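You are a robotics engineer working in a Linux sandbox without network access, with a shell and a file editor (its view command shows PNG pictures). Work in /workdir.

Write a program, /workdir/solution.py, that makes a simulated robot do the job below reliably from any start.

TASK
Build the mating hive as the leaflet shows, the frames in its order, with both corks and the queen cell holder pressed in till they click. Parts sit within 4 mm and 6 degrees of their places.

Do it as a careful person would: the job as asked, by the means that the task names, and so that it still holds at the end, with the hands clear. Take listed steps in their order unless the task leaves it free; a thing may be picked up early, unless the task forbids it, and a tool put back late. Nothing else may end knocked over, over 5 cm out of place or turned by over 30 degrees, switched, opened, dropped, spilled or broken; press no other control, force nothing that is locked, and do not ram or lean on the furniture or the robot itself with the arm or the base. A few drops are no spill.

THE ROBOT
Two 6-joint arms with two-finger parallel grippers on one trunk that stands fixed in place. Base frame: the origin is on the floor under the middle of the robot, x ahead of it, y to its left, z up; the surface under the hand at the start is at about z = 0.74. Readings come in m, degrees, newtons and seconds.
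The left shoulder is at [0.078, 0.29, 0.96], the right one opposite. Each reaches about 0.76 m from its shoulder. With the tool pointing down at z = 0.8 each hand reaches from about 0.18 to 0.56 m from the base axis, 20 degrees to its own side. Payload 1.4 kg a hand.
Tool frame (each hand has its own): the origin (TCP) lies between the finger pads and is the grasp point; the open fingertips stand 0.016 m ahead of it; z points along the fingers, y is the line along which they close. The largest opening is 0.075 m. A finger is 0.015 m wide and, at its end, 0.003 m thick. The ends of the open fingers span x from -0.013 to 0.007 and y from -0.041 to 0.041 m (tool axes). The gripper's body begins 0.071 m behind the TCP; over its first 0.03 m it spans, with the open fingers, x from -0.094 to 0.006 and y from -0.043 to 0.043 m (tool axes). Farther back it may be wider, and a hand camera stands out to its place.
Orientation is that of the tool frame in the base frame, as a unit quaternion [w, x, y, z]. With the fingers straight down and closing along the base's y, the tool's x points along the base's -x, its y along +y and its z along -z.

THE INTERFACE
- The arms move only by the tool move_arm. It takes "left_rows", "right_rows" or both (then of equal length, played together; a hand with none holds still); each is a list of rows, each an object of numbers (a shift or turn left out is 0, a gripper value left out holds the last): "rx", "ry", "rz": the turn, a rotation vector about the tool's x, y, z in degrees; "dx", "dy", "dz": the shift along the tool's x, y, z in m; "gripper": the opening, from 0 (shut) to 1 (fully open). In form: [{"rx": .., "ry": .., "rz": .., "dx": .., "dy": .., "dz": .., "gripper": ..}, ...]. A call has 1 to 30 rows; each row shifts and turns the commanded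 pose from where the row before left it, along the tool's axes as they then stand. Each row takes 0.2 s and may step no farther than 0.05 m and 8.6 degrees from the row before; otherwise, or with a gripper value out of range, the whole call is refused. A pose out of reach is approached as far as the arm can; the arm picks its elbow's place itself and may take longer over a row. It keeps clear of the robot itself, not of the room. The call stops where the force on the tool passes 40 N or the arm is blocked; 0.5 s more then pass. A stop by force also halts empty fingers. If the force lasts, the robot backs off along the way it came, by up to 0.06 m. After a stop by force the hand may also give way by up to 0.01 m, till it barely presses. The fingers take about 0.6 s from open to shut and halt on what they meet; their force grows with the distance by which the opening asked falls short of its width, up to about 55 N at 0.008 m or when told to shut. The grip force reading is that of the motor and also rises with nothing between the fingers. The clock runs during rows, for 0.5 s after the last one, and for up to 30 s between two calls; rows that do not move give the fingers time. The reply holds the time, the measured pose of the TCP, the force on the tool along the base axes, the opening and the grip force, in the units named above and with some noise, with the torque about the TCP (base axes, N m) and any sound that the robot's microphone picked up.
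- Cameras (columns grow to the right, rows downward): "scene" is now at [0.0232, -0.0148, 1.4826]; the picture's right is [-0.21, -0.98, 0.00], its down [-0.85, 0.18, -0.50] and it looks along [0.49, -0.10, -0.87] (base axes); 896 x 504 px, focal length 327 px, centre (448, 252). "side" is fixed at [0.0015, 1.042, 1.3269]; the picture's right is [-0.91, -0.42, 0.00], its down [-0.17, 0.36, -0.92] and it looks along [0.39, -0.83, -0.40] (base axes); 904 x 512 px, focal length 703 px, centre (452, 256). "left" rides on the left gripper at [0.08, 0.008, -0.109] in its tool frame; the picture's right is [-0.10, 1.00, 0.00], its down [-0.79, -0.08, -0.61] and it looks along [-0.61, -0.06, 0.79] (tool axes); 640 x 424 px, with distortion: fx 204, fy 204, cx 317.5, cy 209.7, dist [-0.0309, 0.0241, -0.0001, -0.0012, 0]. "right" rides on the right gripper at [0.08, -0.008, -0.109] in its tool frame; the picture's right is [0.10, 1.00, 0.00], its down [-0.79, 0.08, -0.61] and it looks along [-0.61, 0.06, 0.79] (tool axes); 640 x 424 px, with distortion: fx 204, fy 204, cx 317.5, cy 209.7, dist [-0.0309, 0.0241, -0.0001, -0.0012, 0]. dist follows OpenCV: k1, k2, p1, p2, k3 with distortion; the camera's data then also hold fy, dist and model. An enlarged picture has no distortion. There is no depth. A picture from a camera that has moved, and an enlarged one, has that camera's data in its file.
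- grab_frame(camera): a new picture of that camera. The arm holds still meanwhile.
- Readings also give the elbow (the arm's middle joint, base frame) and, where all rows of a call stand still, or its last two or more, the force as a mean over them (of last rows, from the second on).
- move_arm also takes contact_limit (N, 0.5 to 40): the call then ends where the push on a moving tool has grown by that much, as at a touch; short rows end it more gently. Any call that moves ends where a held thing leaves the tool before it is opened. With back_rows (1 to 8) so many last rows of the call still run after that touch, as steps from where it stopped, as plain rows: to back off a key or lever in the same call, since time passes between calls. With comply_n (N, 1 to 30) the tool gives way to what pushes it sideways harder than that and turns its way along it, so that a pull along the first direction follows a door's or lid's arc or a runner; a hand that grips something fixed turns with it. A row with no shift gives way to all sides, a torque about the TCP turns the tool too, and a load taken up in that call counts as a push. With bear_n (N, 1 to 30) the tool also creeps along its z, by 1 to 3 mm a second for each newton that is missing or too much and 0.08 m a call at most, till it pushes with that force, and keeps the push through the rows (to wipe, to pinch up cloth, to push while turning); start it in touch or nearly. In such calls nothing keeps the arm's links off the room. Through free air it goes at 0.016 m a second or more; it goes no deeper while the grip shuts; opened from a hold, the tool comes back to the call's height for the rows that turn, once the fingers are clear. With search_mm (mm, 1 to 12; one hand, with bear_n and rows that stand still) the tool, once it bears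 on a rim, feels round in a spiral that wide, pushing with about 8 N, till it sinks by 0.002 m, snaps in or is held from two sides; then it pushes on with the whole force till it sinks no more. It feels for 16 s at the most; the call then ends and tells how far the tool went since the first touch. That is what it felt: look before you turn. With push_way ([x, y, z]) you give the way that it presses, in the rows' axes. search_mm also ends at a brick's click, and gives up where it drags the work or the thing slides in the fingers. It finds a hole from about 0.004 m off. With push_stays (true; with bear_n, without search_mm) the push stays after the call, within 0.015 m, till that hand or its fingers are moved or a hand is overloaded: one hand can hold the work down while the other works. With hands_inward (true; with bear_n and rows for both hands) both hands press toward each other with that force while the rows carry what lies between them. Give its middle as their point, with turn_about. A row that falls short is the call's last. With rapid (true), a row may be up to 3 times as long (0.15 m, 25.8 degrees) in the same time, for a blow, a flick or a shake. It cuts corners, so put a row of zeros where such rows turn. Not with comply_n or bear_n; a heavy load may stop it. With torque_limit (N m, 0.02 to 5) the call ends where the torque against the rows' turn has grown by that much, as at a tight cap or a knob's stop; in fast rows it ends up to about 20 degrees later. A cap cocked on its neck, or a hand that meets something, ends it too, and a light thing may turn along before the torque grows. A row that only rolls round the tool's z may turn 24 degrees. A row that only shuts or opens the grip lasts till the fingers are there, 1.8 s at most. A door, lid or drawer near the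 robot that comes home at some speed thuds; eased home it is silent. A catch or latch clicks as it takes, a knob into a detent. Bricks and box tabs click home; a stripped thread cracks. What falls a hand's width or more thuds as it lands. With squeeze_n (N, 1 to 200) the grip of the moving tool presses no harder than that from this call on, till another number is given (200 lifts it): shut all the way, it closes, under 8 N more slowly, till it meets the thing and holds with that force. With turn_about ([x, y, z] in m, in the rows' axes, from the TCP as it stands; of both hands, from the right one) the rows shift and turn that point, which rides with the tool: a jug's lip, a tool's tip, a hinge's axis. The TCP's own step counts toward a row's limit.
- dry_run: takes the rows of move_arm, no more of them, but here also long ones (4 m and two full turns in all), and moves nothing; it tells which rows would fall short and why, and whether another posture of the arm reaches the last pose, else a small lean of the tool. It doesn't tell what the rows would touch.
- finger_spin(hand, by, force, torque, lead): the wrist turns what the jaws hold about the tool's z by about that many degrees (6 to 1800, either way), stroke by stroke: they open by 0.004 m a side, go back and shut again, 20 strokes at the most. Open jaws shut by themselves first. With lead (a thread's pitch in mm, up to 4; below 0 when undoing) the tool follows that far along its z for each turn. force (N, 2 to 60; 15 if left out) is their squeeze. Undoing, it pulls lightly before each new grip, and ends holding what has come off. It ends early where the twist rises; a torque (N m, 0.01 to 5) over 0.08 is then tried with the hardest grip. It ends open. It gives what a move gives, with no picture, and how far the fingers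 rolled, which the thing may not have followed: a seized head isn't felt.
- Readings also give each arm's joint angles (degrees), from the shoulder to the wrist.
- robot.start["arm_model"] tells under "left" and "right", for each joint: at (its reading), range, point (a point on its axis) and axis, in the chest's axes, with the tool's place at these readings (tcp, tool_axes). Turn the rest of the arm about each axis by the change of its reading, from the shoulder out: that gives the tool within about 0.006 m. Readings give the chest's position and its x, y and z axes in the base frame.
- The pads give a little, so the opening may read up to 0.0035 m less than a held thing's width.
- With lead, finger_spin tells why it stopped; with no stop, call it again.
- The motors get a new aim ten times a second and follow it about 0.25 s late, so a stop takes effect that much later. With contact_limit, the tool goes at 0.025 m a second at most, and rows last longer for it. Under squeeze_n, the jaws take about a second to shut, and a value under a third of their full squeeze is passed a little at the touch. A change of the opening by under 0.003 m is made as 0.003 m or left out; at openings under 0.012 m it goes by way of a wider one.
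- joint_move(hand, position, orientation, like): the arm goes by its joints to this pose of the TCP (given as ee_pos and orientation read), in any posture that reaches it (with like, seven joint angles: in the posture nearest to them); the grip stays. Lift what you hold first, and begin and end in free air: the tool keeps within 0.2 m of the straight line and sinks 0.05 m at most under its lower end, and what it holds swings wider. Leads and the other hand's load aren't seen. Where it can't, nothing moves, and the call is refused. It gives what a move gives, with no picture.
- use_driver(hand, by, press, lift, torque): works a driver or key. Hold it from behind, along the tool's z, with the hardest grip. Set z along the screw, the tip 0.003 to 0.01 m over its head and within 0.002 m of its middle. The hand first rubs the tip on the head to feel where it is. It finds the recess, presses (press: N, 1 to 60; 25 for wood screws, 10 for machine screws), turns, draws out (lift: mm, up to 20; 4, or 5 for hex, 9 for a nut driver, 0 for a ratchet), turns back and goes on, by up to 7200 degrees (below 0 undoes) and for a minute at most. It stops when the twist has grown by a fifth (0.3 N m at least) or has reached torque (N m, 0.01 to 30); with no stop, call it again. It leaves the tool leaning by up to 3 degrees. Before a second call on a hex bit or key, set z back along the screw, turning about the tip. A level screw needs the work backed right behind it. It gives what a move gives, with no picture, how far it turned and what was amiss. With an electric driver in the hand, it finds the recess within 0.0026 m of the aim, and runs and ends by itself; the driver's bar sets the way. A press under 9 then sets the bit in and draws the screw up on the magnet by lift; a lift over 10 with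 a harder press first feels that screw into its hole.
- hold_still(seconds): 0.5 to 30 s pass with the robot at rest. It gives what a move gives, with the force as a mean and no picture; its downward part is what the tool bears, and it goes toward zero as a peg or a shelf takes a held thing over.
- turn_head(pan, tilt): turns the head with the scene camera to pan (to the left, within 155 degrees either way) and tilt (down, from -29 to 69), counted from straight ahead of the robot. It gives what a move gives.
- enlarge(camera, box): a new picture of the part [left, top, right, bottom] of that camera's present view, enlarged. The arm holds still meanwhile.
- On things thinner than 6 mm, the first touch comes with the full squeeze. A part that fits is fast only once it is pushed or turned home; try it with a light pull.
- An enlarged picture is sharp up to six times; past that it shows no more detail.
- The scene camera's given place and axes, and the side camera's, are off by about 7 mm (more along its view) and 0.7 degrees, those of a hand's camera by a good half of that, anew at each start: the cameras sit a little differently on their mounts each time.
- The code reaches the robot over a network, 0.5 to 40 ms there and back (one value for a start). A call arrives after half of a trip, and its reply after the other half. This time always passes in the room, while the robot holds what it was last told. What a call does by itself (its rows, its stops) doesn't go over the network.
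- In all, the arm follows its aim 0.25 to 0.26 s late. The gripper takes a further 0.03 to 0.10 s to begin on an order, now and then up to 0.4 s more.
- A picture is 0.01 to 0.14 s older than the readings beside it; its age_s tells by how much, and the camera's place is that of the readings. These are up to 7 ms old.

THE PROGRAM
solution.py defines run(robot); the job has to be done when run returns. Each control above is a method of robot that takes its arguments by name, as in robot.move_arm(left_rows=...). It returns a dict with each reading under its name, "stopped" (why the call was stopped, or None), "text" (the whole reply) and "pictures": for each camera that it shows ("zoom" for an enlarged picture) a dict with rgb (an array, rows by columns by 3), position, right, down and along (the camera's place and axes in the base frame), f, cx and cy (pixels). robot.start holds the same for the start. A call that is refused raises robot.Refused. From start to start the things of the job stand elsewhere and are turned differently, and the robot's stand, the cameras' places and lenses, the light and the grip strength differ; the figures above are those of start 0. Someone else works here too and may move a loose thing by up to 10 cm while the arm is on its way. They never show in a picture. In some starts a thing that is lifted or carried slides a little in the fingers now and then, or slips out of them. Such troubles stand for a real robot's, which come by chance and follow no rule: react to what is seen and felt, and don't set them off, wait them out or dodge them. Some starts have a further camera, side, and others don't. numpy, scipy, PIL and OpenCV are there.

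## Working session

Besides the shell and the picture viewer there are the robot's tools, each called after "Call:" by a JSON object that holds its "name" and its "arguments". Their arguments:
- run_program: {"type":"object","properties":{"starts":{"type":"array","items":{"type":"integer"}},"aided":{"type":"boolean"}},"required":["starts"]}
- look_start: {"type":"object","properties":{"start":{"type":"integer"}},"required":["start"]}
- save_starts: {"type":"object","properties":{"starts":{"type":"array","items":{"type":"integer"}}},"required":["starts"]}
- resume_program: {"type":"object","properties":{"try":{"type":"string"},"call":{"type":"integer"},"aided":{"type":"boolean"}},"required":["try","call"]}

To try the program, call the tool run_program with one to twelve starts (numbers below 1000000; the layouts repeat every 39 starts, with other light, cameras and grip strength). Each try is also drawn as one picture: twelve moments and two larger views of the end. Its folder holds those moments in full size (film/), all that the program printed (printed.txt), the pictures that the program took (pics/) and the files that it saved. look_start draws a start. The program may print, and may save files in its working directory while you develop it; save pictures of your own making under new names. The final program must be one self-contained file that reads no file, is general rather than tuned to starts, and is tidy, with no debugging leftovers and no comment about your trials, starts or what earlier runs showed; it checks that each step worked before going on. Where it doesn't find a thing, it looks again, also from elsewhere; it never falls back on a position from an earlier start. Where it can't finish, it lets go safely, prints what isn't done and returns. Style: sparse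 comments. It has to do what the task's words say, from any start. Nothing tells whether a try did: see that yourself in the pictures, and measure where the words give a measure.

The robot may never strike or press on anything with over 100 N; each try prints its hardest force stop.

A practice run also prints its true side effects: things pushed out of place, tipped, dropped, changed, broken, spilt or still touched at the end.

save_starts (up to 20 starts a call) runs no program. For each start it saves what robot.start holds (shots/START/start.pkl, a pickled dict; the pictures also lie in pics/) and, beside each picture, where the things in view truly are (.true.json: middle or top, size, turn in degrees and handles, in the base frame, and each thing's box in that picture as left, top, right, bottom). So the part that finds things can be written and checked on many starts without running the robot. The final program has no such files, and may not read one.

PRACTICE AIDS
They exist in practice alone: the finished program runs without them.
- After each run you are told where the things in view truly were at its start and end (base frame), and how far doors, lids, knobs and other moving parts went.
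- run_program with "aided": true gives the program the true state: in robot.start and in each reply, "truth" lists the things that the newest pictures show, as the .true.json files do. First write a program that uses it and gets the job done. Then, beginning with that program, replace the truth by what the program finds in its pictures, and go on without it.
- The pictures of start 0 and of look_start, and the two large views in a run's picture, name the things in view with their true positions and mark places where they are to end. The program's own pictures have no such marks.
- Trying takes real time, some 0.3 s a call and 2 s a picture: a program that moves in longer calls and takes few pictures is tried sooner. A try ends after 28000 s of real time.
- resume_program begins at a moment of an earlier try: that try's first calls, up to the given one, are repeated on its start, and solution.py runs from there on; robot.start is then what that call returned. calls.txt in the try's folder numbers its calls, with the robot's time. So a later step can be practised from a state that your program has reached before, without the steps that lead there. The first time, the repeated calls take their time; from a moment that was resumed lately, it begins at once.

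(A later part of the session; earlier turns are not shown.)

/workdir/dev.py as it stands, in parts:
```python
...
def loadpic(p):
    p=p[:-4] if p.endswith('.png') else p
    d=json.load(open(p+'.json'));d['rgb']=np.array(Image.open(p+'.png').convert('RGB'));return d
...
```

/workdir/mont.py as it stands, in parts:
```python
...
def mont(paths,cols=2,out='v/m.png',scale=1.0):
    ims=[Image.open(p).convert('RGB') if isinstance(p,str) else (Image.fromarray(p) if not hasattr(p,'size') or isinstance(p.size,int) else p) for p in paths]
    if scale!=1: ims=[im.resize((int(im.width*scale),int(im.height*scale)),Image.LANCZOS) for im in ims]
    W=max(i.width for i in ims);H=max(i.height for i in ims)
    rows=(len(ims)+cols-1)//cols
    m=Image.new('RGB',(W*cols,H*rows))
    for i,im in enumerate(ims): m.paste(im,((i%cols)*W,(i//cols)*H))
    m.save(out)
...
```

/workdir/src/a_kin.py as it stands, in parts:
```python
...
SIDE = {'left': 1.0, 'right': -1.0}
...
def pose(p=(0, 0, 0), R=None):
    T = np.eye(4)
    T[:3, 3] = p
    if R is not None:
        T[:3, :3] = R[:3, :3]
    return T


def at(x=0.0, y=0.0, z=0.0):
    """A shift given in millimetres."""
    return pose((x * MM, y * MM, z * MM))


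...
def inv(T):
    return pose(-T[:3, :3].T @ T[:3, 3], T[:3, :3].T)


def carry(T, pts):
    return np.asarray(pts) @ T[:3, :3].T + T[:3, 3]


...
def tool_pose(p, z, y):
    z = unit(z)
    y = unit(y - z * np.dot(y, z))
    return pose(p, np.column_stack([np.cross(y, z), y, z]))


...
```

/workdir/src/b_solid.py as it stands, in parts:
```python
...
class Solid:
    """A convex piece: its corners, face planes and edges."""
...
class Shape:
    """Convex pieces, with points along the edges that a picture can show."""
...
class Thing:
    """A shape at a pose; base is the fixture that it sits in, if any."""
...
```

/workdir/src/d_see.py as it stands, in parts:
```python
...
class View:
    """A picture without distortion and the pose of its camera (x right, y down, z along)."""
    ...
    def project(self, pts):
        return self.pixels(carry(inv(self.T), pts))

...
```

```bash
cd /workdir && cat src/d_see.py src/e_find.py
```

```text
# ---------------------------------------------------------------- pictures

TABLE_Z = 0.74
TONE = np.array([[0.25, 0.25, 0.25], [1.0, -1.0, 0.0], [0.4, 0.4, -0.8]], np.float32)


def tone(rgb):
    """Brightness and two colour axes, on a log scale."""
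    return np.log(np.asarray(rgb, np.float32) + 25) @ TONE.T


class View:
    """A picture without distortion and the pose of its camera (x right, y down, z along)."""

    def __init__(self, pic):
        self.f, self.c = float(pic['f']), np.array([pic['cx'], pic['cy']], float) - 0.5
        self.rgb = np.ascontiguousarray(pic['rgb'], np.uint8)
        if pic.get('dist') is not None:
            K = np.array([[self.f, 0, self.c[0]], [0, self.f, self.c[1]], [0, 0, 1]])
            self.rgb = cv2.undistort(self.rgb, K, np.array(pic['dist'], float))
        self.size = np.array(self.rgb.shape[1::-1])
        self.told = tool_pose(pic['position'], pic['along'], np.array(pic['down'], float))
        self.T = self.told
        self.soft = cv2.GaussianBlur(self.rgb.astype(np.float32), (0, 0), 0.8)

    def pixels(self, local):
        return local[..., :2] / np.maximum(local[..., 2:], 1e-3) * self.f + self.c

    def project(self, pts):
        return self.pixels(carry(inv(self.T), pts))

    def rays(self, uv):
        uv = np.asarray(uv, float)
        return np.concatenate([(uv - self.c) / self.f, np.ones(uv.shape[:-1] + (1,))], -1)

    def on_level(self, uv, z):
        d = self.rays(uv) @ self.T[:3, :3].T
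        return self.T[:3, 3] + d * ((z - self.T[2, 3]) / d[..., 2:])

    def inside(self, uv, rim=3):
        return np.all((uv >= rim) & (uv <= self.size - 1 - rim), -1)

    def cast(self, uv, things):
        """What the rays through these pixels meet first: depth, index of the thing, index of the paint, expected tone."""
        rays = self.rays(uv)
        depth, who = np.full(len(uv), np.inf), np.full(len(uv), -1)
        paint, up = np.zeros(len(uv), int), np.ones(len(uv))
        for k, thing in enumerate(things):
            M = inv(self.T) @ thing.T
            shape = thing.shape
            local = carry(M, shape.corners)
            px = self.pixels(local)
            low, high = np.minimum.reduceat(px, shape.first[:-1]), np.maximum.reduceat(px, shape.first[:-1])
            ahead = np.maximum.reduceat(local[:, 2], shape.first[:-1]) > 0.01
            some = np.flatnonzero(np.all((uv >= px.min(0)) & (uv <= px.max(0)), 1))
            if not len(some):
                continue
            u, v = uv[some].T
            eye, dirs = inv(M)[:3, 3], rays[some] @ M[:3, :3]
            for j in np.flatnonzero(ahead & np.all((high >= 0) & (low <= self.size), 1)):
                pick = np.flatnonzero((u >= low[j, 0]) & (u <= high[j, 0]) & (v >= low[j, 1]) & (v <= high[j, 1]))
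                if not len(pick):
                    continue
                solid = shape.solids[j]
                slope = dirs[pick] @ solid.planes[:, :3].T
                t = -(solid.planes[:, :3] @ eye + solid.planes[:, 3]) / np.where(slope == 0, 1e-12, slope)
                enter = np.where(slope < 0, t, -np.inf)
                face, near = enter.argmax(1), enter.max(1)
                hit = (near < np.where(slope >= 0, t, np.inf).min(1)) & (near > 0) & (near < depth[some[pick]])
                i = some[pick[hit]]
                depth[i], who[i], paint[i] = near[hit], k, solid.paint
                up[i] = solid.planes[face[hit], :3] @ thing.T[2, :3]
        up = np.clip(up, -0.3, 1)[:, None]
        return depth, who, paint, TONES[paint, 0] * up + TONES[paint, 1] * (1 - up)


class Edges:
    """The visible edge points of some things in a view, and how well the picture fits them at each offset."""

    def __init__(self, view, things, hiders, reach, most):
        self.view = view
        rows = []
        for k, thing in enumerate(things):
            s, M = thing.shape, inv(view.T) @ thing.T
            sight = inv(M)[:3, 3] - s.pts
            f1, f2 = np.sum(sight * s.n1, 1) > 0, np.sum(sight * s.n2, 1) > 0
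            local = carry(M, s.pts)
            uv = view.pixels(local)
            along = view.pixels(local + 0.1 * MM * s.dirs @ M[:3, :3].T) - uv
            pace = np.linalg.norm(along, axis=1) * 10 + 1e-9
            i = np.flatnonzero(np.where(s.smooth, f1 != f2, f1 | f2) & (local[:, 2] > 0.02) & view.inside(uv, 4)
                               & (s.rank < pace / 2.5))
            rank = s.rank[i] / pace[i]
            i = i[np.argsort(rank)[:most]]
            rows.append((np.full(len(i), k), i, local[i], uv[i], along[i] * 10 / pace[i, None]))
        who, index, local, uv, along = [np.concatenate(c) for c in zip(*rows)]
        normal = along[:, ::-1] * [-1, 1]
        n = len(uv)
        probes = np.vstack([uv, uv - 1.6 * normal, uv + 1.6 * normal])
        depth, hit, _, colour = view.cast(probes, list(things) + list(hiders))
        depth, hit, step = depth.reshape(3, n), hit.reshape(3, n), colour[2 * n:] - colour[n:2 * n]
        size = np.linalg.norm(step, axis=1)
        jump = np.abs(np.minimum(depth[1], 9) - np.minimum(depth[2], 9)) > 0.008
        clear = (depth[0] > local[:, 2] - 0.6 * MM) & np.all((depth[1:] > local[:, 2] - 0.01) | (hit[1:] == who), 0)
        keep = clear & ((size > 0.06) | jump) & (carry(view.T, local)[:, 2] > TABLE_Z - 0.02)
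        self.who, self.index, self.local = who[keep], index[keep], local[keep]
        self.uv, self.normal, self.along = uv[keep], normal[keep], along[keep]
        self.step, self.trust = step[keep], np.clip(size[keep] / 0.25, 0.3, 1)
        self.reach = int(reach)
        if len(self.uv):
            self.measure()

    def measure(self):
        t = np.arange(-self.reach - 3, self.reach + 4, dtype=np.float32)
        line = (self.uv[:, None] + t[:, None] * self.normal[:, None]).astype(np.float32)
        strip = 0
        for s in (-1.5, 0, 1.5):
            m = line + (s * self.along[:, None]).astype(np.float32)
            strip = strip + cv2.remap(self.view.soft, m[..., 0], m[..., 1], cv2.INTER_LINEAR, borderMode=cv2.BORDER_REPLICATE) / 3
        shade = tone(strip)
        self.slope = np.linalg.norm(strip[:, 4:-2] - strip[:, 2:-4], axis=2)
        step = shade[:, 5:-1] - shade[:, 1:-5]
        size = np.linalg.norm(step, axis=2)
        want = np.linalg.norm(self.step, axis=1)[:, None]
        agree = np.sum(step * self.step[:, None], 2) / (size * want + 1e-6)
        agree = np.where(want > 0.06, 0.08 + 0.92 * np.clip(agree + 0.1, 0, 1) ** 2, 0.6)
        peak = self.slope >= ndimage.maximum_filter1d(self.slope, 3, axis=1)
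        peak[:, [0, -1]] = False
        half = 0.03 + 0.25 * want
        self.score = peak * agree * size ** 2 / (size ** 2 + half ** 2) * self.slope / (self.slope + 5)

    def pull(self):
        """How far each point moves across its edge (pixels) per metre that it shifts in the room."""
        z = self.local[:, 2:]
        g = np.hstack([self.normal, -np.sum(self.normal * self.local[:, :2], 1, keepdims=True) / z]) * self.view.f / z
        return g @ self.view.T[:3, :3].T

    def match(self, offset, width):
        """The best edge near the given offsets: its offset and score."""
        t = np.arange(-self.reach, self.reach + 1)
        rows = np.arange(len(offset))
        k = np.clip((self.score / (1 + ((t - offset[:, None]) / width) ** 2)).argmax(1), 1, len(t) - 2)
        a, b, c = [self.slope[rows, k + d] for d in (-1, 0, 1)]
        return t[k] + np.clip((a - c) / np.minimum(2 * (a - 2 * b + c), -1e-6), -0.6, 0.6), self.score[rows, k]


def leeway(mm, degrees, axes=None):
    """The ways (shift, turn) in which a pose may be off, as columns of one standard deviation."""
    R = np.eye(3) if axes is None else axes[:3, :3]
    sigma = np.r_[np.broadcast_to(mm, 3) * MM, np.radians(np.broadcast_to(degrees, 3))]
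    return (np.kron(np.eye(2), R) * sigma)[:, sigma > 0]


def motion(twist, pivot):
    R = rot(twist[3:])
    return pose(pivot + twist[:3] - R @ pivot, R)


class Unknown:
    """Things, or cameras, that are off by one common rigid motion about a pivot."""

    def __init__(self, members, pivot, ways):
        self.members, self.pivot, self.ways = list(members), np.array(pivot, float), ways
        self.start = [m.T for m in members]
        self.x = np.zeros(ways.shape[1])

    def set(self, x):
        self.x = x
        M = motion(self.ways @ x, self.pivot)
        for m, T in zip(self.members, self.start):
            m.T = M @ T

    def effect(self, edges, things):
        g, pts = edges.pull(), carry(edges.view.T, edges.local)
        J = np.hstack([g, np.cross(pts - self.pivot - self.ways[:3] @ self.x, g)]) @ self.ways
        if edges.view in self.members:
            return -J
        return J * np.isin(edges.who, [k for k, t in enumerate(things) if t in self.members])[:, None]


def hunt(sets, J, x, rng):
    """A wide search for the unknowns, on the edge scores at hand."""
    reach = max(e.reach for e in sets)
    score = np.vstack([np.pad(e.score * e.trust[:, None], ((0, 0), (reach - e.reach,) * 2)) for e in sets]).astype(np.float32)
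    rows = np.arange(len(score))[:, None] * (2 * reach + 1)
    strength, basis = np.linalg.eigh(J.T @ J / len(J))
    strength = np.sqrt(np.maximum(strength, 1e-9))
    tries = rng.standard_normal((len(x), 1500)) * rng.uniform(0.2, 1.4, 1500) - x[:, None]
    tries[:, 0] = 0
    width = max(1.5, reach / 5)
    while True:
        wide = cv2.GaussianBlur(cv2.dilate(score, np.ones((1, 2 * int(width / 2) + 1))), (0, 1), width / 2)
        wide -= 0.7 * wide.mean(1, keepdims=True)
        wide[:, [0, -1]] = 0
        k = np.clip(J.astype(np.float32) @ tries.astype(np.float32) + (reach + 0.5), 0, 2 * reach).astype(np.int32)
        worth = wide.ravel()[k + rows].mean(0) - 0.002 * np.sum((tries + x[:, None]) ** 2, 0)
        best = tries[:, np.argsort(-worth)[:24]]
        if width < 1.2:
            return best[:, 0]
        spread = np.minimum(0.45 * width / strength, 0.5)[:, None]
        tries = np.tile(best, 25) + basis @ (spread * rng.standard_normal((len(x), 600)) * rng.uniform(0.2, 1, 600))
        tries[:, :24] = best
        width *= 0.75


def fit(views, things, hiders, unknowns, most=500, wide=True):
    """Moves the unknowns till the things' edges lie on the pictures' edges. Returns each thing's share of matched edge."""
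    rng = np.random.default_rng(1)
    cuts = np.cumsum([len(u.x) for u in unknowns])[:-1]
    share = {t: (0.0, 0) for t in things}
    for stage in range(0 if wide else 1, 3):
        sets = [Edges(v, things, hiders, 6, most // 2 if stage == 0 else most) for v in views]
        sets = [e for e in sets if len(e.uv) > 4]
        if not sets:
            break
        Js = [np.hstack([u.effect(e, things) for u in unknowns]) for e in sets]
        J, x = np.vstack(Js), np.concatenate([u.x for u in unknowns])
        dx = np.zeros(len(x))
        if stage == 0:
            for e, Je in zip(sets, Js):
                e.reach = int(np.clip(2.5 * np.percentile(np.linalg.norm(Je, axis=1), 85), 6, 90))
                e.measure()
            dx = hunt(sets, J, x, rng)
        trust = np.concatenate([e.trust for e in sets])
        for width in (2.5, 1.8, 1.2, 1.0, 1.0):
            found, score = np.hstack([e.match(Je @ dx, 1.5 * width) for e, Je in zip(sets, Js)])
            miss = found - J @ dx
            w = 0.6 * trust * score / (1 + (miss / width) ** 2) ** 2
            H = (J.T * w) @ J + np.eye(len(x))
            dx = dx + np.linalg.solve(H, J.T @ (w * miss) - x - dx)
        spread = np.linalg.inv(H)
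        for u, i in zip(unknowns, np.split(np.arange(len(x)), cuts)):
            u.set((x + dx)[i])
            u.doubt = u.ways @ spread[np.ix_(i, i)] @ u.ways.T
        who = np.concatenate([e.who for e in sets])
        good = np.minimum(score / 0.4, 1) * (np.abs(found - J @ dx) < 1.6)
        share = {t: (np.sum((good * trust)[who == k]) / (np.sum(trust[who == k]) + 1e-6), int(np.sum(who == k)))
                 for k, t in enumerate(things)}
    return share


def mosaic(pics):
    """One picture made of enlarged tiles of the same camera."""
    f = pics[0]['f']
    boxes = np.array([np.array([-p['cx'], -p['cy'], p['rgb'].shape[1] - p['cx'], p['rgb'].shape[0] - p['cy']]) * f / p['f'] for p in pics])
    low, high = np.ceil(boxes[:, :2].min(0)), np.floor(boxes[:, 2:].max(0))
    size = tuple(int(v) for v in high - low)
    rgb = np.zeros(size[::-1] + (3,), np.uint8)
    for p, box in zip(pics, boxes):
        k = f / p['f']
        M = np.column_stack([k * np.eye(2), box[:2] - low + (k - 1) / 2])
        cv2.warpAffine(p['rgb'], M, size, rgb, cv2.INTER_CUBIC, cv2.BORDER_TRANSPARENT)
    return View({**pics[0], 'rgb': rgb, 'cx': -low[0], 'cy': -low[1]})


# ---------------------------------------------------------------- finding things

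REGION = np.array([[0.1, -0.95], [0.95, 0.5]])


def in_region(p):
    return np.all((p[..., :2] > REGION[0]) & (p[..., :2] < REGION[1]), -1)


class Colours:
    """How much more each pixel of a shrunken view looks like each paint than like the table."""

    def __init__(self, view, known):
        self.view = view
        self.step = max(1, int(view.f / 400), int(view.f * 0.0015 / (view.T[2, 3] - TABLE_Z)))
        w, h = view.size // self.step
        self.tone = tone(cv2.resize(view.rgb[:h * self.step, :w * self.step], (w, h), interpolation=cv2.INTER_AREA))
        self.uv = (np.stack(np.meshgrid(np.arange(w), np.arange(h)), -1) + 0.5) * self.step - 0.5
        self.ground = view.on_level(self.uv, TABLE_Z)
        self.open = (view.rays(self.uv) @ view.T[2, :3] < -0.1) & (view.rgb[::self.step, ::self.step].max(2)[:h, :w] > 0)
        self.open[[0, -1]] = self.open[:, [0, -1]] = False
        self.cover(known)
        near = self.open & in_region(self.ground) & (np.linalg.norm(self.tone[..., 1:] - (0.19, 0.21), axis=2) < 0.12)
        self.tone -= np.median(self.tone[near], 0) if near.sum() > 50 else np.array([3.57, 0.19, 0.21], np.float32)
        self.maps = {}

    def cover(self, things):
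        mask = np.ones(self.open.shape, np.uint8)
        for thing in things:
            local = carry(inv(self.view.T) @ thing.T, thing.shape.corners)
            px = (self.view.pixels(local) + 0.5) / self.step - 0.5
            for a, b in zip(thing.shape.first, thing.shape.first[1:]):
                if local[a:b, 2].max() > 0.01:
                    cv2.fillConvexPoly(mask, cv2.convexHull(np.round(px[a:b].clip(-2e4, 2e4)).astype(np.int32)), 0)
        self.open &= mask > 0

    def like(self, paint):
        if paint not in self.maps:
            if PAINTS[paint] == 'any':
                like = np.max([self.like(PAINTS.index(p)) for p in ('red', 'yellow', 'green', 'blue')], 0)
            else:
                top, flank = TONES[paint].astype(np.float32)
                scale = 1 / np.array([0.22] + [0.05 + 0.14 * np.linalg.norm(top[1:] + flank[1:]) / 2] * 2, np.float32)
                d, way = (self.tone - top) * scale, (flank - top) * scale
                s = np.clip(d @ way / (way @ way + 1e-6), -0.4, 1.2)
                like = 1 / (1 + np.sum((d - s[..., None] * way) ** 2, 2) / 2) ** 2
            if PAINTS[paint] == 'paper':
                like = cv2.morphologyEx(like, cv2.MORPH_CLOSE, np.ones((int(0.055 * self.view.f / self.step),) * 2))
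            self.maps[paint] = like
        return self.maps[paint]

    def odds(self, paint):
        like = self.like(paint)
        return np.where(self.open, 1.5 * like / (like + self.like(0) + 0.15) - 0.5, 0)

    def index(self, pts):
        h, w = self.open.shape
        px = ((self.view.project(pts) + 0.5) / self.step).astype(np.int32)
        return px[..., 1].clip(0, h - 1) * w + px[..., 0].clip(0, w - 1)


def turned_about_z(pts, angle):
    c, s = np.cos(angle)[..., None], np.sin(angle)[..., None]
    return np.stack([c * pts[..., 0] - s * pts[..., 1], s * pts[..., 0] + c * pts[..., 1], pts[..., 2] + 0 * c], -1)


def templates(view, group, rng, turns, count=110):
    """For each turn of a group to the line of sight: points on what is seen of it, their paints, and points just outside."""
    corners = np.vstack([carry(t.T, t.shape.corners) for t in group])
    middle = view.on_level(view.c, TABLE_Z) if view.T[2, 2] < -0.5 else np.r_[view.T[:2, 3] + 0.2 * view.T[:2, 2], TABLE_Z]
    sight = np.arctan2(*(middle - view.T[:3, 3])[1::-1])
    points, paints, areas = [], [], []
    for k in range(turns):
        T = pose(middle, rot(Z * (sight + 2 * np.pi * k / turns)))
        px = view.project(carry(T, corners))
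        pace = np.sqrt(np.prod(np.ptp(px, axis=0)) / 700)
        grid = np.stack(np.meshgrid(*[np.arange(a - 2 * pace, b + 2 * pace, pace) for a, b in zip(px.min(0), px.max(0))]), -1)
        uv = grid.reshape(-1, 2) + rng.uniform(-0.3, 0.3, (grid.size // 2, 2)) * pace
        depth, who, paint, _ = view.cast(uv, [Thing('', t.shape, T @ t.T) for t in group])
        seen = (who >= 0).reshape(grid.shape[:2])
        rim = np.flatnonzero(ndimage.binary_dilation(seen, iterations=2) & ~seen)
        on = np.flatnonzero(seen)
        weight = np.bincount(paint[on])[paint[on]] ** -0.5
        on, rim = rng.choice(on, count, p=weight / weight.sum()), rng.choice(rim, count // 2)
        points.append(carry(inv(T), np.vstack([carry(view.T, view.rays(uv[on]) * depth[on, None]), view.on_level(uv[rim], TABLE_Z)])))
        paints.append(paint[on])
        areas.append(seen.sum() * pace ** 2)
    return np.array(points), np.array(paints), np.array(areas) / max(areas)


def propose(colours, group, rng, allowed, most=4, turns=16):
    """The places on the table (score, pose) where a group of things, given about the origin, fits the colours best."""
    view = colours.view
    points, paints, areas = templates(view, group, rng, turns)
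    used, paints = np.unique(paints, return_inverse=True)
    paints = paints.reshape(turns, -1)
    odds = np.array([colours.odds(p).ravel() for p in used], np.float32)
    main = np.bincount(paints.ravel()).argmax()
    count, size = paints.shape[1], np.ptp(points[..., :2])

    def judge(x):
        k = np.round((x[:, 2] - np.arctan2(x[:, 1] - view.T[1, 3], x[:, 0] - view.T[0, 3])) * turns / (2 * np.pi)).astype(int) % turns
        i = colours.index(turned_about_z(points[k], x[:, 2]) + np.c_[x[:, :2], np.full(len(x), TABLE_Z)][:, None])
        score = odds[paints[k], i[:, :count]].mean(1) - 0.6 * odds[main, i[:, count:]].clip(0).mean(1)
        return np.where(in_region(x) & allowed(x), score * areas[k] ** 0.3, -1)

    def seeds(paint, n):
        weight = odds[paint].clip(0).astype(float) ** 2 * in_region(colours.ground).ravel()
        weight = weight / (cv2.blur(weight.reshape(colours.open.shape), (31, 31)).ravel().clip(0) + 0.1) + 1e-12
        uv = colours.uv.reshape(-1, 2)[rng.choice(len(weight), n, p=weight / weight.sum())]
        k, j = np.array(np.nonzero(paints == paint))[:, rng.integers(np.sum(paints == paint), size=n)]
        p = view.on_level(uv, TABLE_Z + points[k, j, 2:])
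        yaw = np.arctan2(p[:, 1] - view.T[1, 3], p[:, 0] - view.T[0, 3]) + (k + rng.uniform(-0.5, 0.5, n)) * 2 * np.pi / turns
        return np.c_[p[:, :2] - turned_about_z(points[k, j][:, None], yaw)[:, 0, :2], yaw]

    x = np.vstack([seeds(paint, int(12000 * n / paints.size)) for paint, n in enumerate(np.bincount(paints.ravel())) if n > 0.15 * paints.size])
    x = x[np.argsort(~allowed(x), kind='stable')[:max(500, np.sum(allowed(x)))]]
    for keep, spread in ((60, 0.1), (40, 0.06), (24, 0.035), (12, 0.02), (8, 0.012), (most, 0)):
        score, best = judge(x), []
        free = score.copy()
        for _ in range(keep):
            best.append(free.argmax())
            d = x - x[best[-1]]
            free[(np.hypot(d[:, 0], d[:, 1]) < 0.25 * size) & (np.cos(d[:, 2]) > 0.8)] = -9
        x = x[best]
        if spread:
            x = np.vstack([x, np.repeat(x, 40, 0) + rng.standard_normal((40 * keep, 3)) * spread * (size, size, 3)])
    return [(s, pose((a, b, TABLE_Z), rot(Z * c))) for s, (a, b, c) in zip(score[best], x)]


def lying(shape, up):
    """A shape's pose on the ground at the origin with one of its own directions upward."""
    up = unit(up)
    R = tool_pose((0, 0, 0), up, Y if abs(up[1]) < 0.9 else Z).T
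    middle = carry(R, shape.centre)
    return pose((-middle[0], -middle[1], -carry(R, shape.corners)[:, 2].min()), R)


def merit_of(shares):
    shares = np.array(list(shares.values()))
    return shares[:, 0] @ shares[:, 1] / (shares[:, 1].sum() + 8)


def sight_axes(view, p):
    return tool_pose(p, p - view.T[:3, 3], view.T[:3, 1])


def anywhere(x):
    return x[:, 0] < 0.78


def around(p, radius):
    return lambda x: np.linalg.norm(x[:, :2] - p[:2], axis=1) < radius


def find(colours, groups, hiders, allowed=anywhere, lean=0.5, good=0.85):
    """Where one of some groups is in the view, fitted to its edges: (merit, things)."""
    best = (0.0, None)
    for seed in range(4):
        rng = np.random.default_rng(seed)
        guesses = sorted(((s, k, T) for k, g in enumerate(groups) for s, T in propose(colours, g, rng, allowed)), key=lambda g: -g[0])
        for score, k, T in guesses[:1 + 3 * len(groups)]:
            if score < max(0.05, 0.5 * guesses[0][0]):
                break
            things = [Thing(t.name, t.shape, T @ t.T) for t in groups[k]]
            centre, slack = things[0].centre, max(3.0, 70 * things[0].shape.radius)
            ways = np.hstack([leeway((slack, slack, 4 + lean / 3), 0, sight_axes(colours.view, centre)), leeway(0, (lean, lean, 4))])
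            merit = merit_of(fit([colours.view], things, hiders, [Unknown(things, centre, ways)], 150)) + 0.5 * score
            if merit > best[0]:
                best = merit, things
        if best[0] > good:
            break
    return best
```

```bash
cd /workdir && cat x_common.py x4.py dev.py dev2.py t_world.py t_col.py t_mos.py mont.py; ls runs runs/*7_start0 runs/*7_start0/pics
```

```text
np.set_printoptions(precision=4,suppress=True,linewidth=200)
import pickle
def readT(r,h):
    q=r[h+'_orientation']
    return pose(r[h+'_ee_pos'],Rotation.from_quat([q[1],q[2],q[3],q[0]]).as_matrix())
def to_rows(Ts):
    out=[]
    for A,B in zip(Ts[:-1],Ts[1:]):
        D=inv(A)@B; a=np.degrees(rotvec(D)); d=D[:3,3]
        out.append(dict(dx=float(d[0]),dy=float(d[1]),dz=float(d[2]),rx=float(a[0]),ry=float(a[1]),rz=float(a[2])))
    return out
def line(A,B,step=0.04,ang=8):
    d,a=gap(A,B); n=int(max(1,np.ceil(d/step),np.ceil(a/ang)))
    return [blend(A,B,s) for s in np.linspace(0,1,n+1)]
def jline(h,A,B):
    qa,qb=arm_solve(h,[A,B])[0]
    for n in range(1,100):
        Ts=arm_chain(h,np.linspace(qa,qb,n+1))[0]
        if all(gap(a,b)[0]<0.045 and gap(a,b)[1]<8.2 for a,b in zip(Ts[:-1],Ts[1:])): return list(Ts)
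class Bot:
    def __init__(s,robot): s.robot=robot; s.r=robot.start; s.log=[]
    def T(s,h): return readT(s.r,h)
    def play(s,h,Ts,**kw):
        rows=to_rows(Ts)
        for i in range(0,len(rows),30):
            s.r=s.robot.move_arm(**{h+'_rows':rows[i:i+30]},**kw)
            if s.r['stopped']: print('STOP',s.r['stopped']);break
        D=s.T(h)[:3,3]-Ts[-1][:3,3]
        print(h,'err mm',(D*1000).round(1),'deg',np.degrees(rotvec(s.T(h)@inv(Ts[-1]))).round(2),'F',s.r[h+'_contact_force'],'t',s.r['clock'])
    def go(s,h,T): s.play(h,jline(h,s.T(h),T))
    def lin(s,h,T,**kw): s.play(h,line(s.T(h),T),**kw)
    def grab(s,cam):
        c=s.robot.grab_frame(camera=cam); return c['pictures'][cam]
    def zoom(s,cam,c,P,k):
        u,v=proj(c,P); H,W=c['rgb'].shape[:2]; w,hh=W/k/2,H/k/2
        u=np.clip(u,w,W-w);v=np.clip(v,hh,H-hh)
        z=s.robot.enlarge(camera=cam,box=[int(u-w),int(v-hh),int(u+w),int(v+hh)])
        return z['pictures']['zoom']
def proj(c,P):
    d=np.array(P)-c['position']
    return np.array([c['cx']+c['f']*(d@c['right'])/(d@c['along']),c['cy']+c['f']*(d@c['down'])/(d@c['along'])])
def down(p,yaw=0,tilt=0,side=0):
    return pose(p,(turn(Z,yaw)@turn(Y,-tilt)@turn(X,side)@turn(Y,180))[:3,:3])
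def view(h,P,dist,yaw=0,tilt=0,side=0):
    T=down((0,0,0),yaw,tilt,side)
    off=np.array([0.08,0.008*SIDE[h],-0.109])+dist*np.array([-np.sin(0.24),0,np.cos(0.24)])
    return pose(np.array(P)-T[:3,:3]@off,T)
def run(robot):
    b=Bot(robot)
    for h in HANDS:
        b.go(h,shifted(b.T(h),Z*max(0,1.0-b.T(h)[2,3])))
        b.go(h,arm_chain(h,np.array([-85,-10,75,85,90,0.]))[0][0])
    b.r=robot.turn_head(pan=-8,tilt=57)
    for top in (84,249):
        for left in (0,296,592):
            robot.enlarge(camera='scene',box=[left,top,left+304,top+171])
import json,glob,pickle,os,sys,time
from PIL import Image
from mont import mont
np.set_printoptions(precision=2,suppress=True,linewidth=200)
def loadpic(p):
    p=p[:-4] if p.endswith('.png') else p
    d=json.load(open(p+'.json'));d['rgb']=np.array(Image.open(p+'.png').convert('RGB'));return d
def draw(v,things,hiders=(),k=1,col=(0,255,255),most=3000):
    im=cv2.resize(v.rgb,None,fx=k,fy=k,interpolation=cv2.INTER_CUBIC) if k!=1 else v.rgb.copy()
    if things:
        e=Edges(v,things,hiders,4,most)
        if len(e.uv):
            f,s=e.match(np.zeros(len(e.uv)),2)
            for (u,w),ok in zip(np.round((e.uv+0.5)*k-0.5).astype(int),(np.abs(f)<1.6)&(s>0.15)):
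                im[w:w+2,u:u+2]=col if ok else (255,0,255)
    return im
import glob
for f in sorted(glob.glob('src/[a-x]_*.py')): exec(compile(open(f).read(),f,'exec'))
exec(open('dev.py').read())
exec(open('t_col.py').read().split('\nif __name__')[0])
WS={};ims=[]
for s in map(int,sys.argv[1:]):
    v=mos(s);t0=time.time();w=World();w.survey(v);w.search(v)
    tr=truth(s);err=[min((t.centre-o.centre for o in w.known() if o.name==t.name),key=np.linalg.norm,default=np.ones(3)) for t in tr]
    h=w['hive'].T;lf=(inv(h)@w['leaflet'].T)
    print(s,'hive',h[:2,3]*1e3,round(yaw_of(h)),'leaflet',lf[:2,3]*1e3,round(yaw_of(lf)),'err',np.mean(err,0)*1e3,np.std(err,0)*1e3,'missing',w.missing(),'unsure',[t.name for t in w.known() if not t.sure],'%.0fs'%(time.time()-t0),flush=True)
    WS[s]=[(t.name,t.T,t.base and t.base.name,t.sure) for t in w.things]
    ims.append(draw(v,w.known(),most=500)[:,900:2000])
pickle.dump(WS,open('worlds.pkl','wb'));mont(ims,4,scale=0.42)
exec(open('t_mos.py').read().split('if __name__')[0])
NAME={'frame feeder':'feeder','dark comb frame':'dark frame','wax sheet frame':'wax frame','dummy board':'dummy','hive roof':'roof'}
def truth(s):
    d=json.load(open('shots/%d/pics/000_scene.true.json'%s))['things'];out=[]
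    for t in d:
        n=NAME.get(t['name'],t['name'])
        if 'slide' in n: continue
        sh=SHAPES[n];yaw=t['yaw']
        if 'frame' in n or n in('dummy',): yaw+=90
        if n=='feeder' and t['centre'][2]>0.785: yaw+=90
        elif n=='feeder': yaw+=90
        out.append(Thing(n,sh,pose(t['centre'])@turn(Z,yaw)@pose(-sh.centre)))
    return out
HIVE={0:(541,-143,-90),}
if __name__=='__main__':
  st={}
  for s in range(10):
    v=mos(s);T=truth(s)
    u=Unknown([v],v.T[:3,3],leeway(7,0.7));sh=fit([v],T,[],[u],most=200)
    print(s,u.ways@u.x*[1e3,1e3,1e3,57,57,57],np.round([x[0] for x in sh.values()],1))
    uv=np.stack(np.meshgrid(np.arange(0,2640,4.),np.arange(0,990,4.)),-1).reshape(-1,2)
    d,who,paint,shade=v.cast(uv,T);t=v.tone[uv[:,1].astype(int),uv[:,0].astype(int)]
    p=v.on_level(uv,0.74);m=(who<0)&(p[:,0]>0.3)&(p[:,0]<0.7)&(np.abs(p[:,1]+0.15)<0.55)
    tb=np.median(t[m],0);st.setdefault(('table',0),[]).append(tb)
    for k,n in enumerate(PAINT):
        for j,mm in enumerate((shade>0.9,shade<0.8)):
            m=(paint==k)&mm&(who>=0)
            if m.sum()>20: st.setdefault((n,j),[]).append(np.median(t[m],0)-tb)
  for k,a in st.items():
    a=np.array(a);print(k,a.mean(0),a.std(0),'model',tone(np.array(PAINT[k[0]])*(1,0.66)[k[1]])-tone(PAINT['table'])*(k[0]!='table'))
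exec(open('dev2.py').read())
def mos(s,run='007'): return mosaic([loadpic(p) for p in sorted(glob.glob('runs/%s_start%d/pics/*zoom.png'%(run,s)))[:6]])
if __name__=='__main__':
    V=[mos(s) for s in range(10)]
    print([(v.size,round(v.f)) for v in V])
    mont([v.rgb for v in V[:8]],2,scale=0.37)
import sys
from PIL import Image
def mont(paths,cols=2,out='v/m.png',scale=1.0):
    ims=[Image.open(p).convert('RGB') if isinstance(p,str) else (Image.fromarray(p) if not hasattr(p,'size') or isinstance(p.size,int) else p) for p in paths]
    if scale!=1: ims=[im.resize((int(im.width*scale),int(im.height*scale)),Image.LANCZOS) for im in ims]
    W=max(i.width for i in ims);H=max(i.height for i in ims)
    rows=(len(ims)+cols-1)//cols
    m=Image.new('RGB',(W*cols,H*rows))
    for i,im in enumerate(ims): m.paste(im,((i%cols)*W,(i//cols)*H))
    m.save(out)
if __name__=='__main__':
    mont(sys.argv[4:],int(sys.argv[2]),sys.argv[1],float(sys.argv[3]))
runs:
002_start0
003_start0
004_start0
005_start0
006_start1
006_start4
006_start5
006_start7
006_start8
006_start9
007_start0
007_start1
007_start2
007_start3
007_start4
007_start5
007_start6
007_start7
007_start8
007_start9

runs/007_start0:
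calls.txt
film
film.png
pics
printed.txt
solution.py

runs/007_start0/pics:
000_left.json
000_left.png
000_right.json
000_right.png
000_scene.json
000_scene.png
000_side.json
000_side.png
007_zoom.json
007_zoom.png
008_zoom.json
008_zoom.png
009_zoom.json
009_zoom.png
010_zoom.json
010_zoom.png
011_zoom.json
011_zoom.png
012_zoom.json
012_zoom.png
```

View /workdir/start0/pics/000_scene.png

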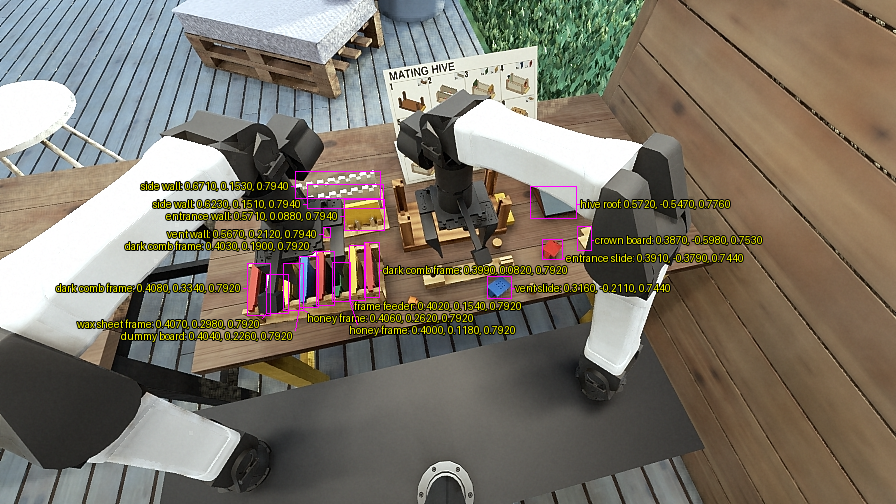

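View /workdir/start0/pics/000_side.png

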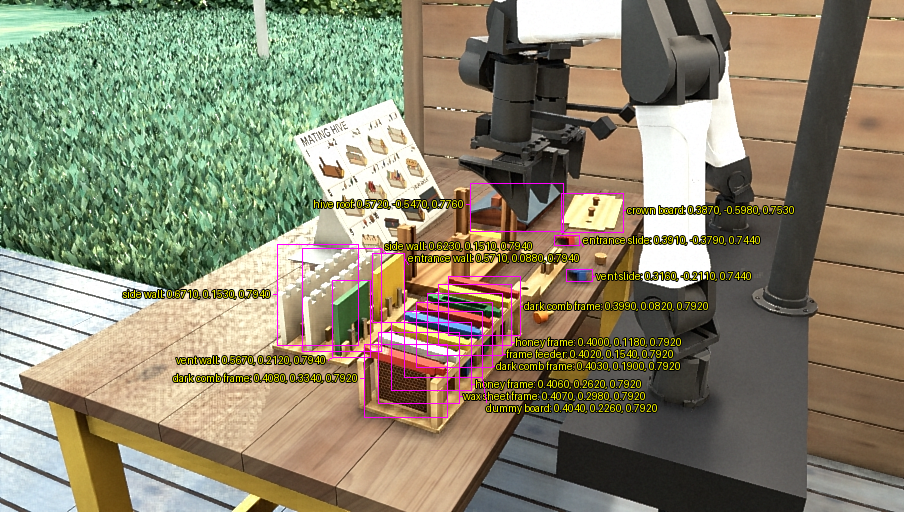

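```bash
cd /workdir && python3 mont.py v/m.png 2 1.0 runs/006_start1/pics/019_zoom.png runs/006_start1/pics/021_zoom.png runs/006_start4/pics/020_zoom.png runs/006_start4/pics/022_zoom.png runs/004_start0/pics/000_left.png runs/004_start0/pics/000_right.png; cat runs/006_start1/calls.txt | cut -c1-220 | tail -14; cat runs/006_start1/pics/019_zoom.json; cat t_grip.py; cat x3.py
```

```text
11 11.4 s move_arm
12 12.5 s move_arm
13 12.6 s enlarge
14 12.6 s enlarge
15 15.4 s move_arm
16 16.6 s move_arm
17 16.6 s enlarge
18 17.7 s move_arm
19 17.8 s enlarge
20 20.3 s move_arm
21 21.1 s move_arm
22 21.1 s enlarge
23 22.3 s move_arm
24 22.3 s enlarge
{"position": [0.2606, 0.1781, 1.0876], "right": [0.1004, 0.9947, -0.0172], "down": [0.8354, -0.075, 0.5445], "along": [0.5404, -0.0691, -0.8385], "f": 495.3, "cx": 312.9, "cy": 244.7, "age_s": 0.1}for f in ('a_kin','b_solid','d_see'): exec(open('src/%s.py'%f).read())
exec(open('dev.py').read())
def P(p,q): return pose(p,Rotation.from_quat([q[1],q[2],q[3],q[0]]).as_matrix())
def bp(v,T,uv,ax,val):
    M=inv(T)@v.T; d=M[:3,:3]@v.rays(np.array(uv,float)); o=M[:3,3]
    return (o+d*(val*MM-o[ax])/d[ax])*1000
v=View(loadpic('runs/006_start1/pics/015_zoom'));T=P([0.397,0.1179,0.9994],[0.162,0.269,0.762,-0.566])
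print((inv(T)@v.T)[:3,3])
for uv in ((541,325),(540,354),(272,352),(400,178),(362,140),(345,100),(333,40),(280,20),(252,20),(185,32),(180,295),(215,348),(0,78),(0,258),(118,15),(118,80),(50,268),(88,268)): print(uv,bp(v,T,uv,1,0))
v=View(loadpic('runs/006_start1/pics/014_zoom'))
for uv in ((615,268),(614,280),(419,245),(434,245),(420,350),(405,368),(428,392),(451,370),(430,348),(305,215),(315,235),(395,170),(395,240),(470,172),(420,100),(380,75),(330,80)): print(uv,bp(v,T,uv,1,0))
v=View(loadpic('runs/005_start0/pics/008_zoom'));T=P([0.3603,0.0181,1.0202],[0.616,0.632,0.35,-0.313])
print((inv(T)@v.T)[:3,3])
for uv,x in (((587,192),0),((587,203),0),((590,333),0),((590,344),0),((478,176),-20),((490,378),-20),((345,122),-70),((345,468),-70),((280,122),-70),((280,485),-70),((310,208),-70),((300,395),-70),((205,155),-70),((205,485),-70)): print(uv,bp(v,T,uv,0,x))
PARK={'left':down((0.22,0.52,1.0),50),'right':down((0.2,-0.5,1.0),-50)}
def run(robot):
    b=Bot(robot)
    for h in HANDS:
        b.go(h,shifted(b.T(h),Z*max(0,1.0-b.T(h)[2,3])))
        b.go(h,PARK[h])
    b.r=robot.turn_head(pan=-10,tilt=57)
    c=b.grab('scene')
    k=1150/c['f']
    for P in ((0.42,0.2,0.78),(0.44,-0.17,0.76),(0.47,-0.55,0.76)): b.zoom('scene',c,P,k)
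    b.zoom('scene',c,(0.72,-0.15,0.86),k)
    if abs(c['f']-327.1)<0.2 or abs(c['f']-352.8)<0.2:
        p=np.array([0.40,0.12,1.0]);d=unit(p-c['position'])
        best=max([tool_pose(p,rot(d*a)@unit(np.cross(d,Y)),s*d) for a in np.arange(0,6.28,0.1) for s in (1,-1)],key=lambda T:arm_solve('left',T)[1][0]-100*(T[2,2]>0)-100*(T[2,0]<-0.6))
        b.go('left',best);b.r=robot.move_arm(left_rows=[dict(gripper=0)]);print(b.r['left_ee_pos'],b.r['left_orientation'])
        b.zoom('scene',c,carry(best,[-0.0,0,-0.12]),2);b.zoom('scene',c,carry(best,[-0.02,0,-0.025]),5)
    for h in HANDS:
        b.go(h,down((0.33,0.17*SIDE[h],0.97),0,-5))
        for g in (1,0.35):
            b.r=robot.move_arm(**{h+'_rows':[dict(gripper=g)]});print(b.r[h+'_gripper_width'])
            robot.enlarge(camera=h,box=[190,110,450,282])
```

View /workdir/v/m.png

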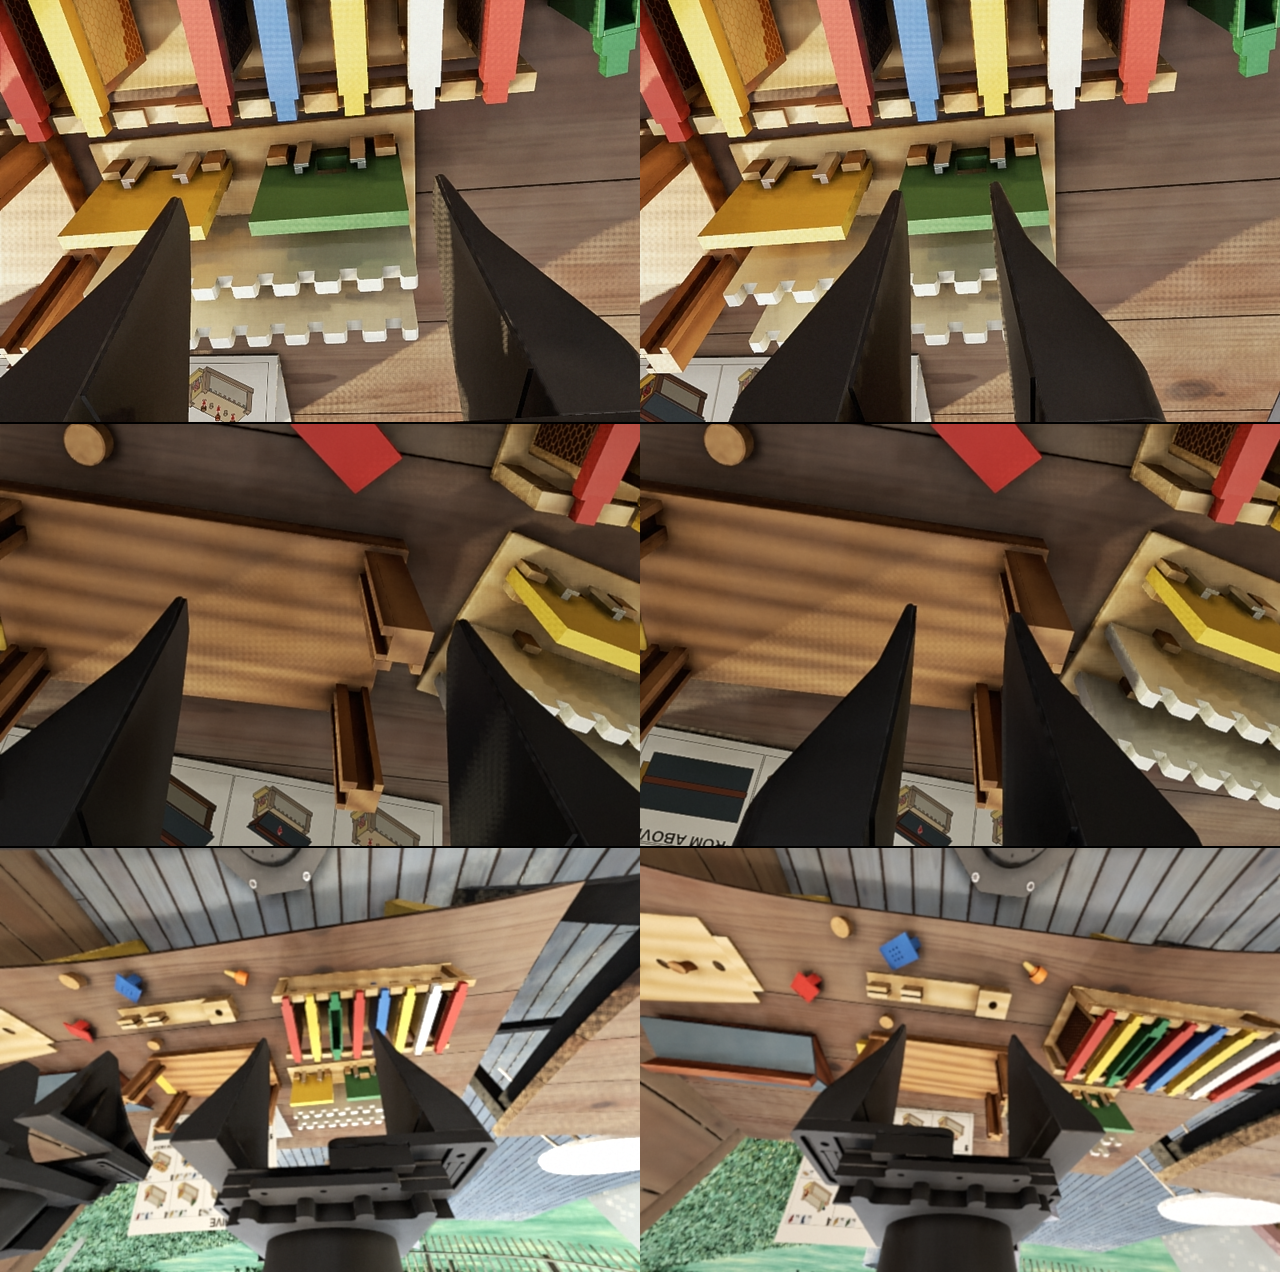

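```bash
cd /workdir && cat > t_fing.py <<'EOF'
exec(open('dev2.py').read())
def cam_mount(h): m=SIDE[h]; return tool_pose((0.08,0.008*m,-0.109),(-0.61,-0.06*m,0.79),(-0.79,-0.08*m,-0.61))
d=json.load(open('start0/pics/000_left.json'));print(d)
def P(p,q): return pose(p,Rotation.from_quat([q[1],q[2],q[3],q[0]]).as_matrix())
for h,T in (('left',P([0.3009, 0.1453, 1.0082],[-0.001, 0.002, 1.0, -0.002])),('right',P([0.3174, -0.1084, 0.9741],[0.003, -0.002, 1.0, 0.0]))):
    v=View(loadpic('start0/pics/000_'+h));np.set_printoptions(precision=4);print(inv(T)@v.T)
FINGER = [(16, -3.3, 3.2), (-14, -36, 9), (-28,-51,15), (-50, -93, 25), (-66, -95, 27)]
def finger_shape(s,F): return Shape([Solid([(x, s*y, z) for z, back, thick in pair for x in (back, 6.5) for y in (0, thick)], 'black') for pair in zip(F, F[1:])])
ims=[]
for run,a,b,h in (('006_start1',19,21,'left'),('006_start4',20,22,'right')):
    vs=[View(loadpic('runs/%s/pics/%03d_zoom'%(run,k))) for k in (a,b)]
    for v,w in zip(vs,(74.7,25.7)):
        v.T=at(0,0,1000)@cam_mount(h)
        th=[Thing('f',finger_shape(s,FINGER),at(0,s*w/2,1000)) for s in BOTH]
        im=cv2.resize(v.rgb,None,fx=1,fy=1)
        im=(255*(im/255.)**0.6).astype(np.uint8)
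        for t in th:
            for u,w_ in v.project(carry(t.T,t.shape.pts)).round().astype(int):
                if 0<=u<640 and 0<=w_<423: im[w_,u]=(0,255,255)
        ims.append(im)
mont(ims,2)
EOF
python3 t_fing.py
```

```text
{'position': [0.2211, 0.1539, 1.1177], 'right': [0.1007, 0.995, -0.0037], 'down': [0.7876, -0.0775, 0.6113], 'along': [0.6079, -0.0645, -0.7914], 'f': 204.0, 'cx': 317.5, 'cy': 209.7, 'fy': 204.0, 'dist': [-0.0309, 0.0241, -0.0001, -0.0012, 0], 'model': 'radial', 'age_s': 0.038}
[[-0.0968 -0.7867 -0.6097  0.0801]
 [ 0.9953 -0.0768 -0.0589  0.0078]
 [-0.0005 -0.6126  0.7904 -0.1094]
 [ 0.      0.      0.      1.    ]]
[[ 0.0977 -0.7865 -0.6098  0.0812]
 [ 0.9952  0.0763  0.0612 -0.0082]
 [-0.0016 -0.6128  0.7902 -0.1102]
 [ 0.      0.      0.      1.    ]]Traceback (most recent call last):
  File "/workdir/t_fing.py", line 19, in <module>
    if 0<=u<640 and 0<=w_<423: im[w_,u]=(0,255,255)
                               ~~^^^^^^
IndexError: index 422 is out of bounds for axis 0 with size 422
```

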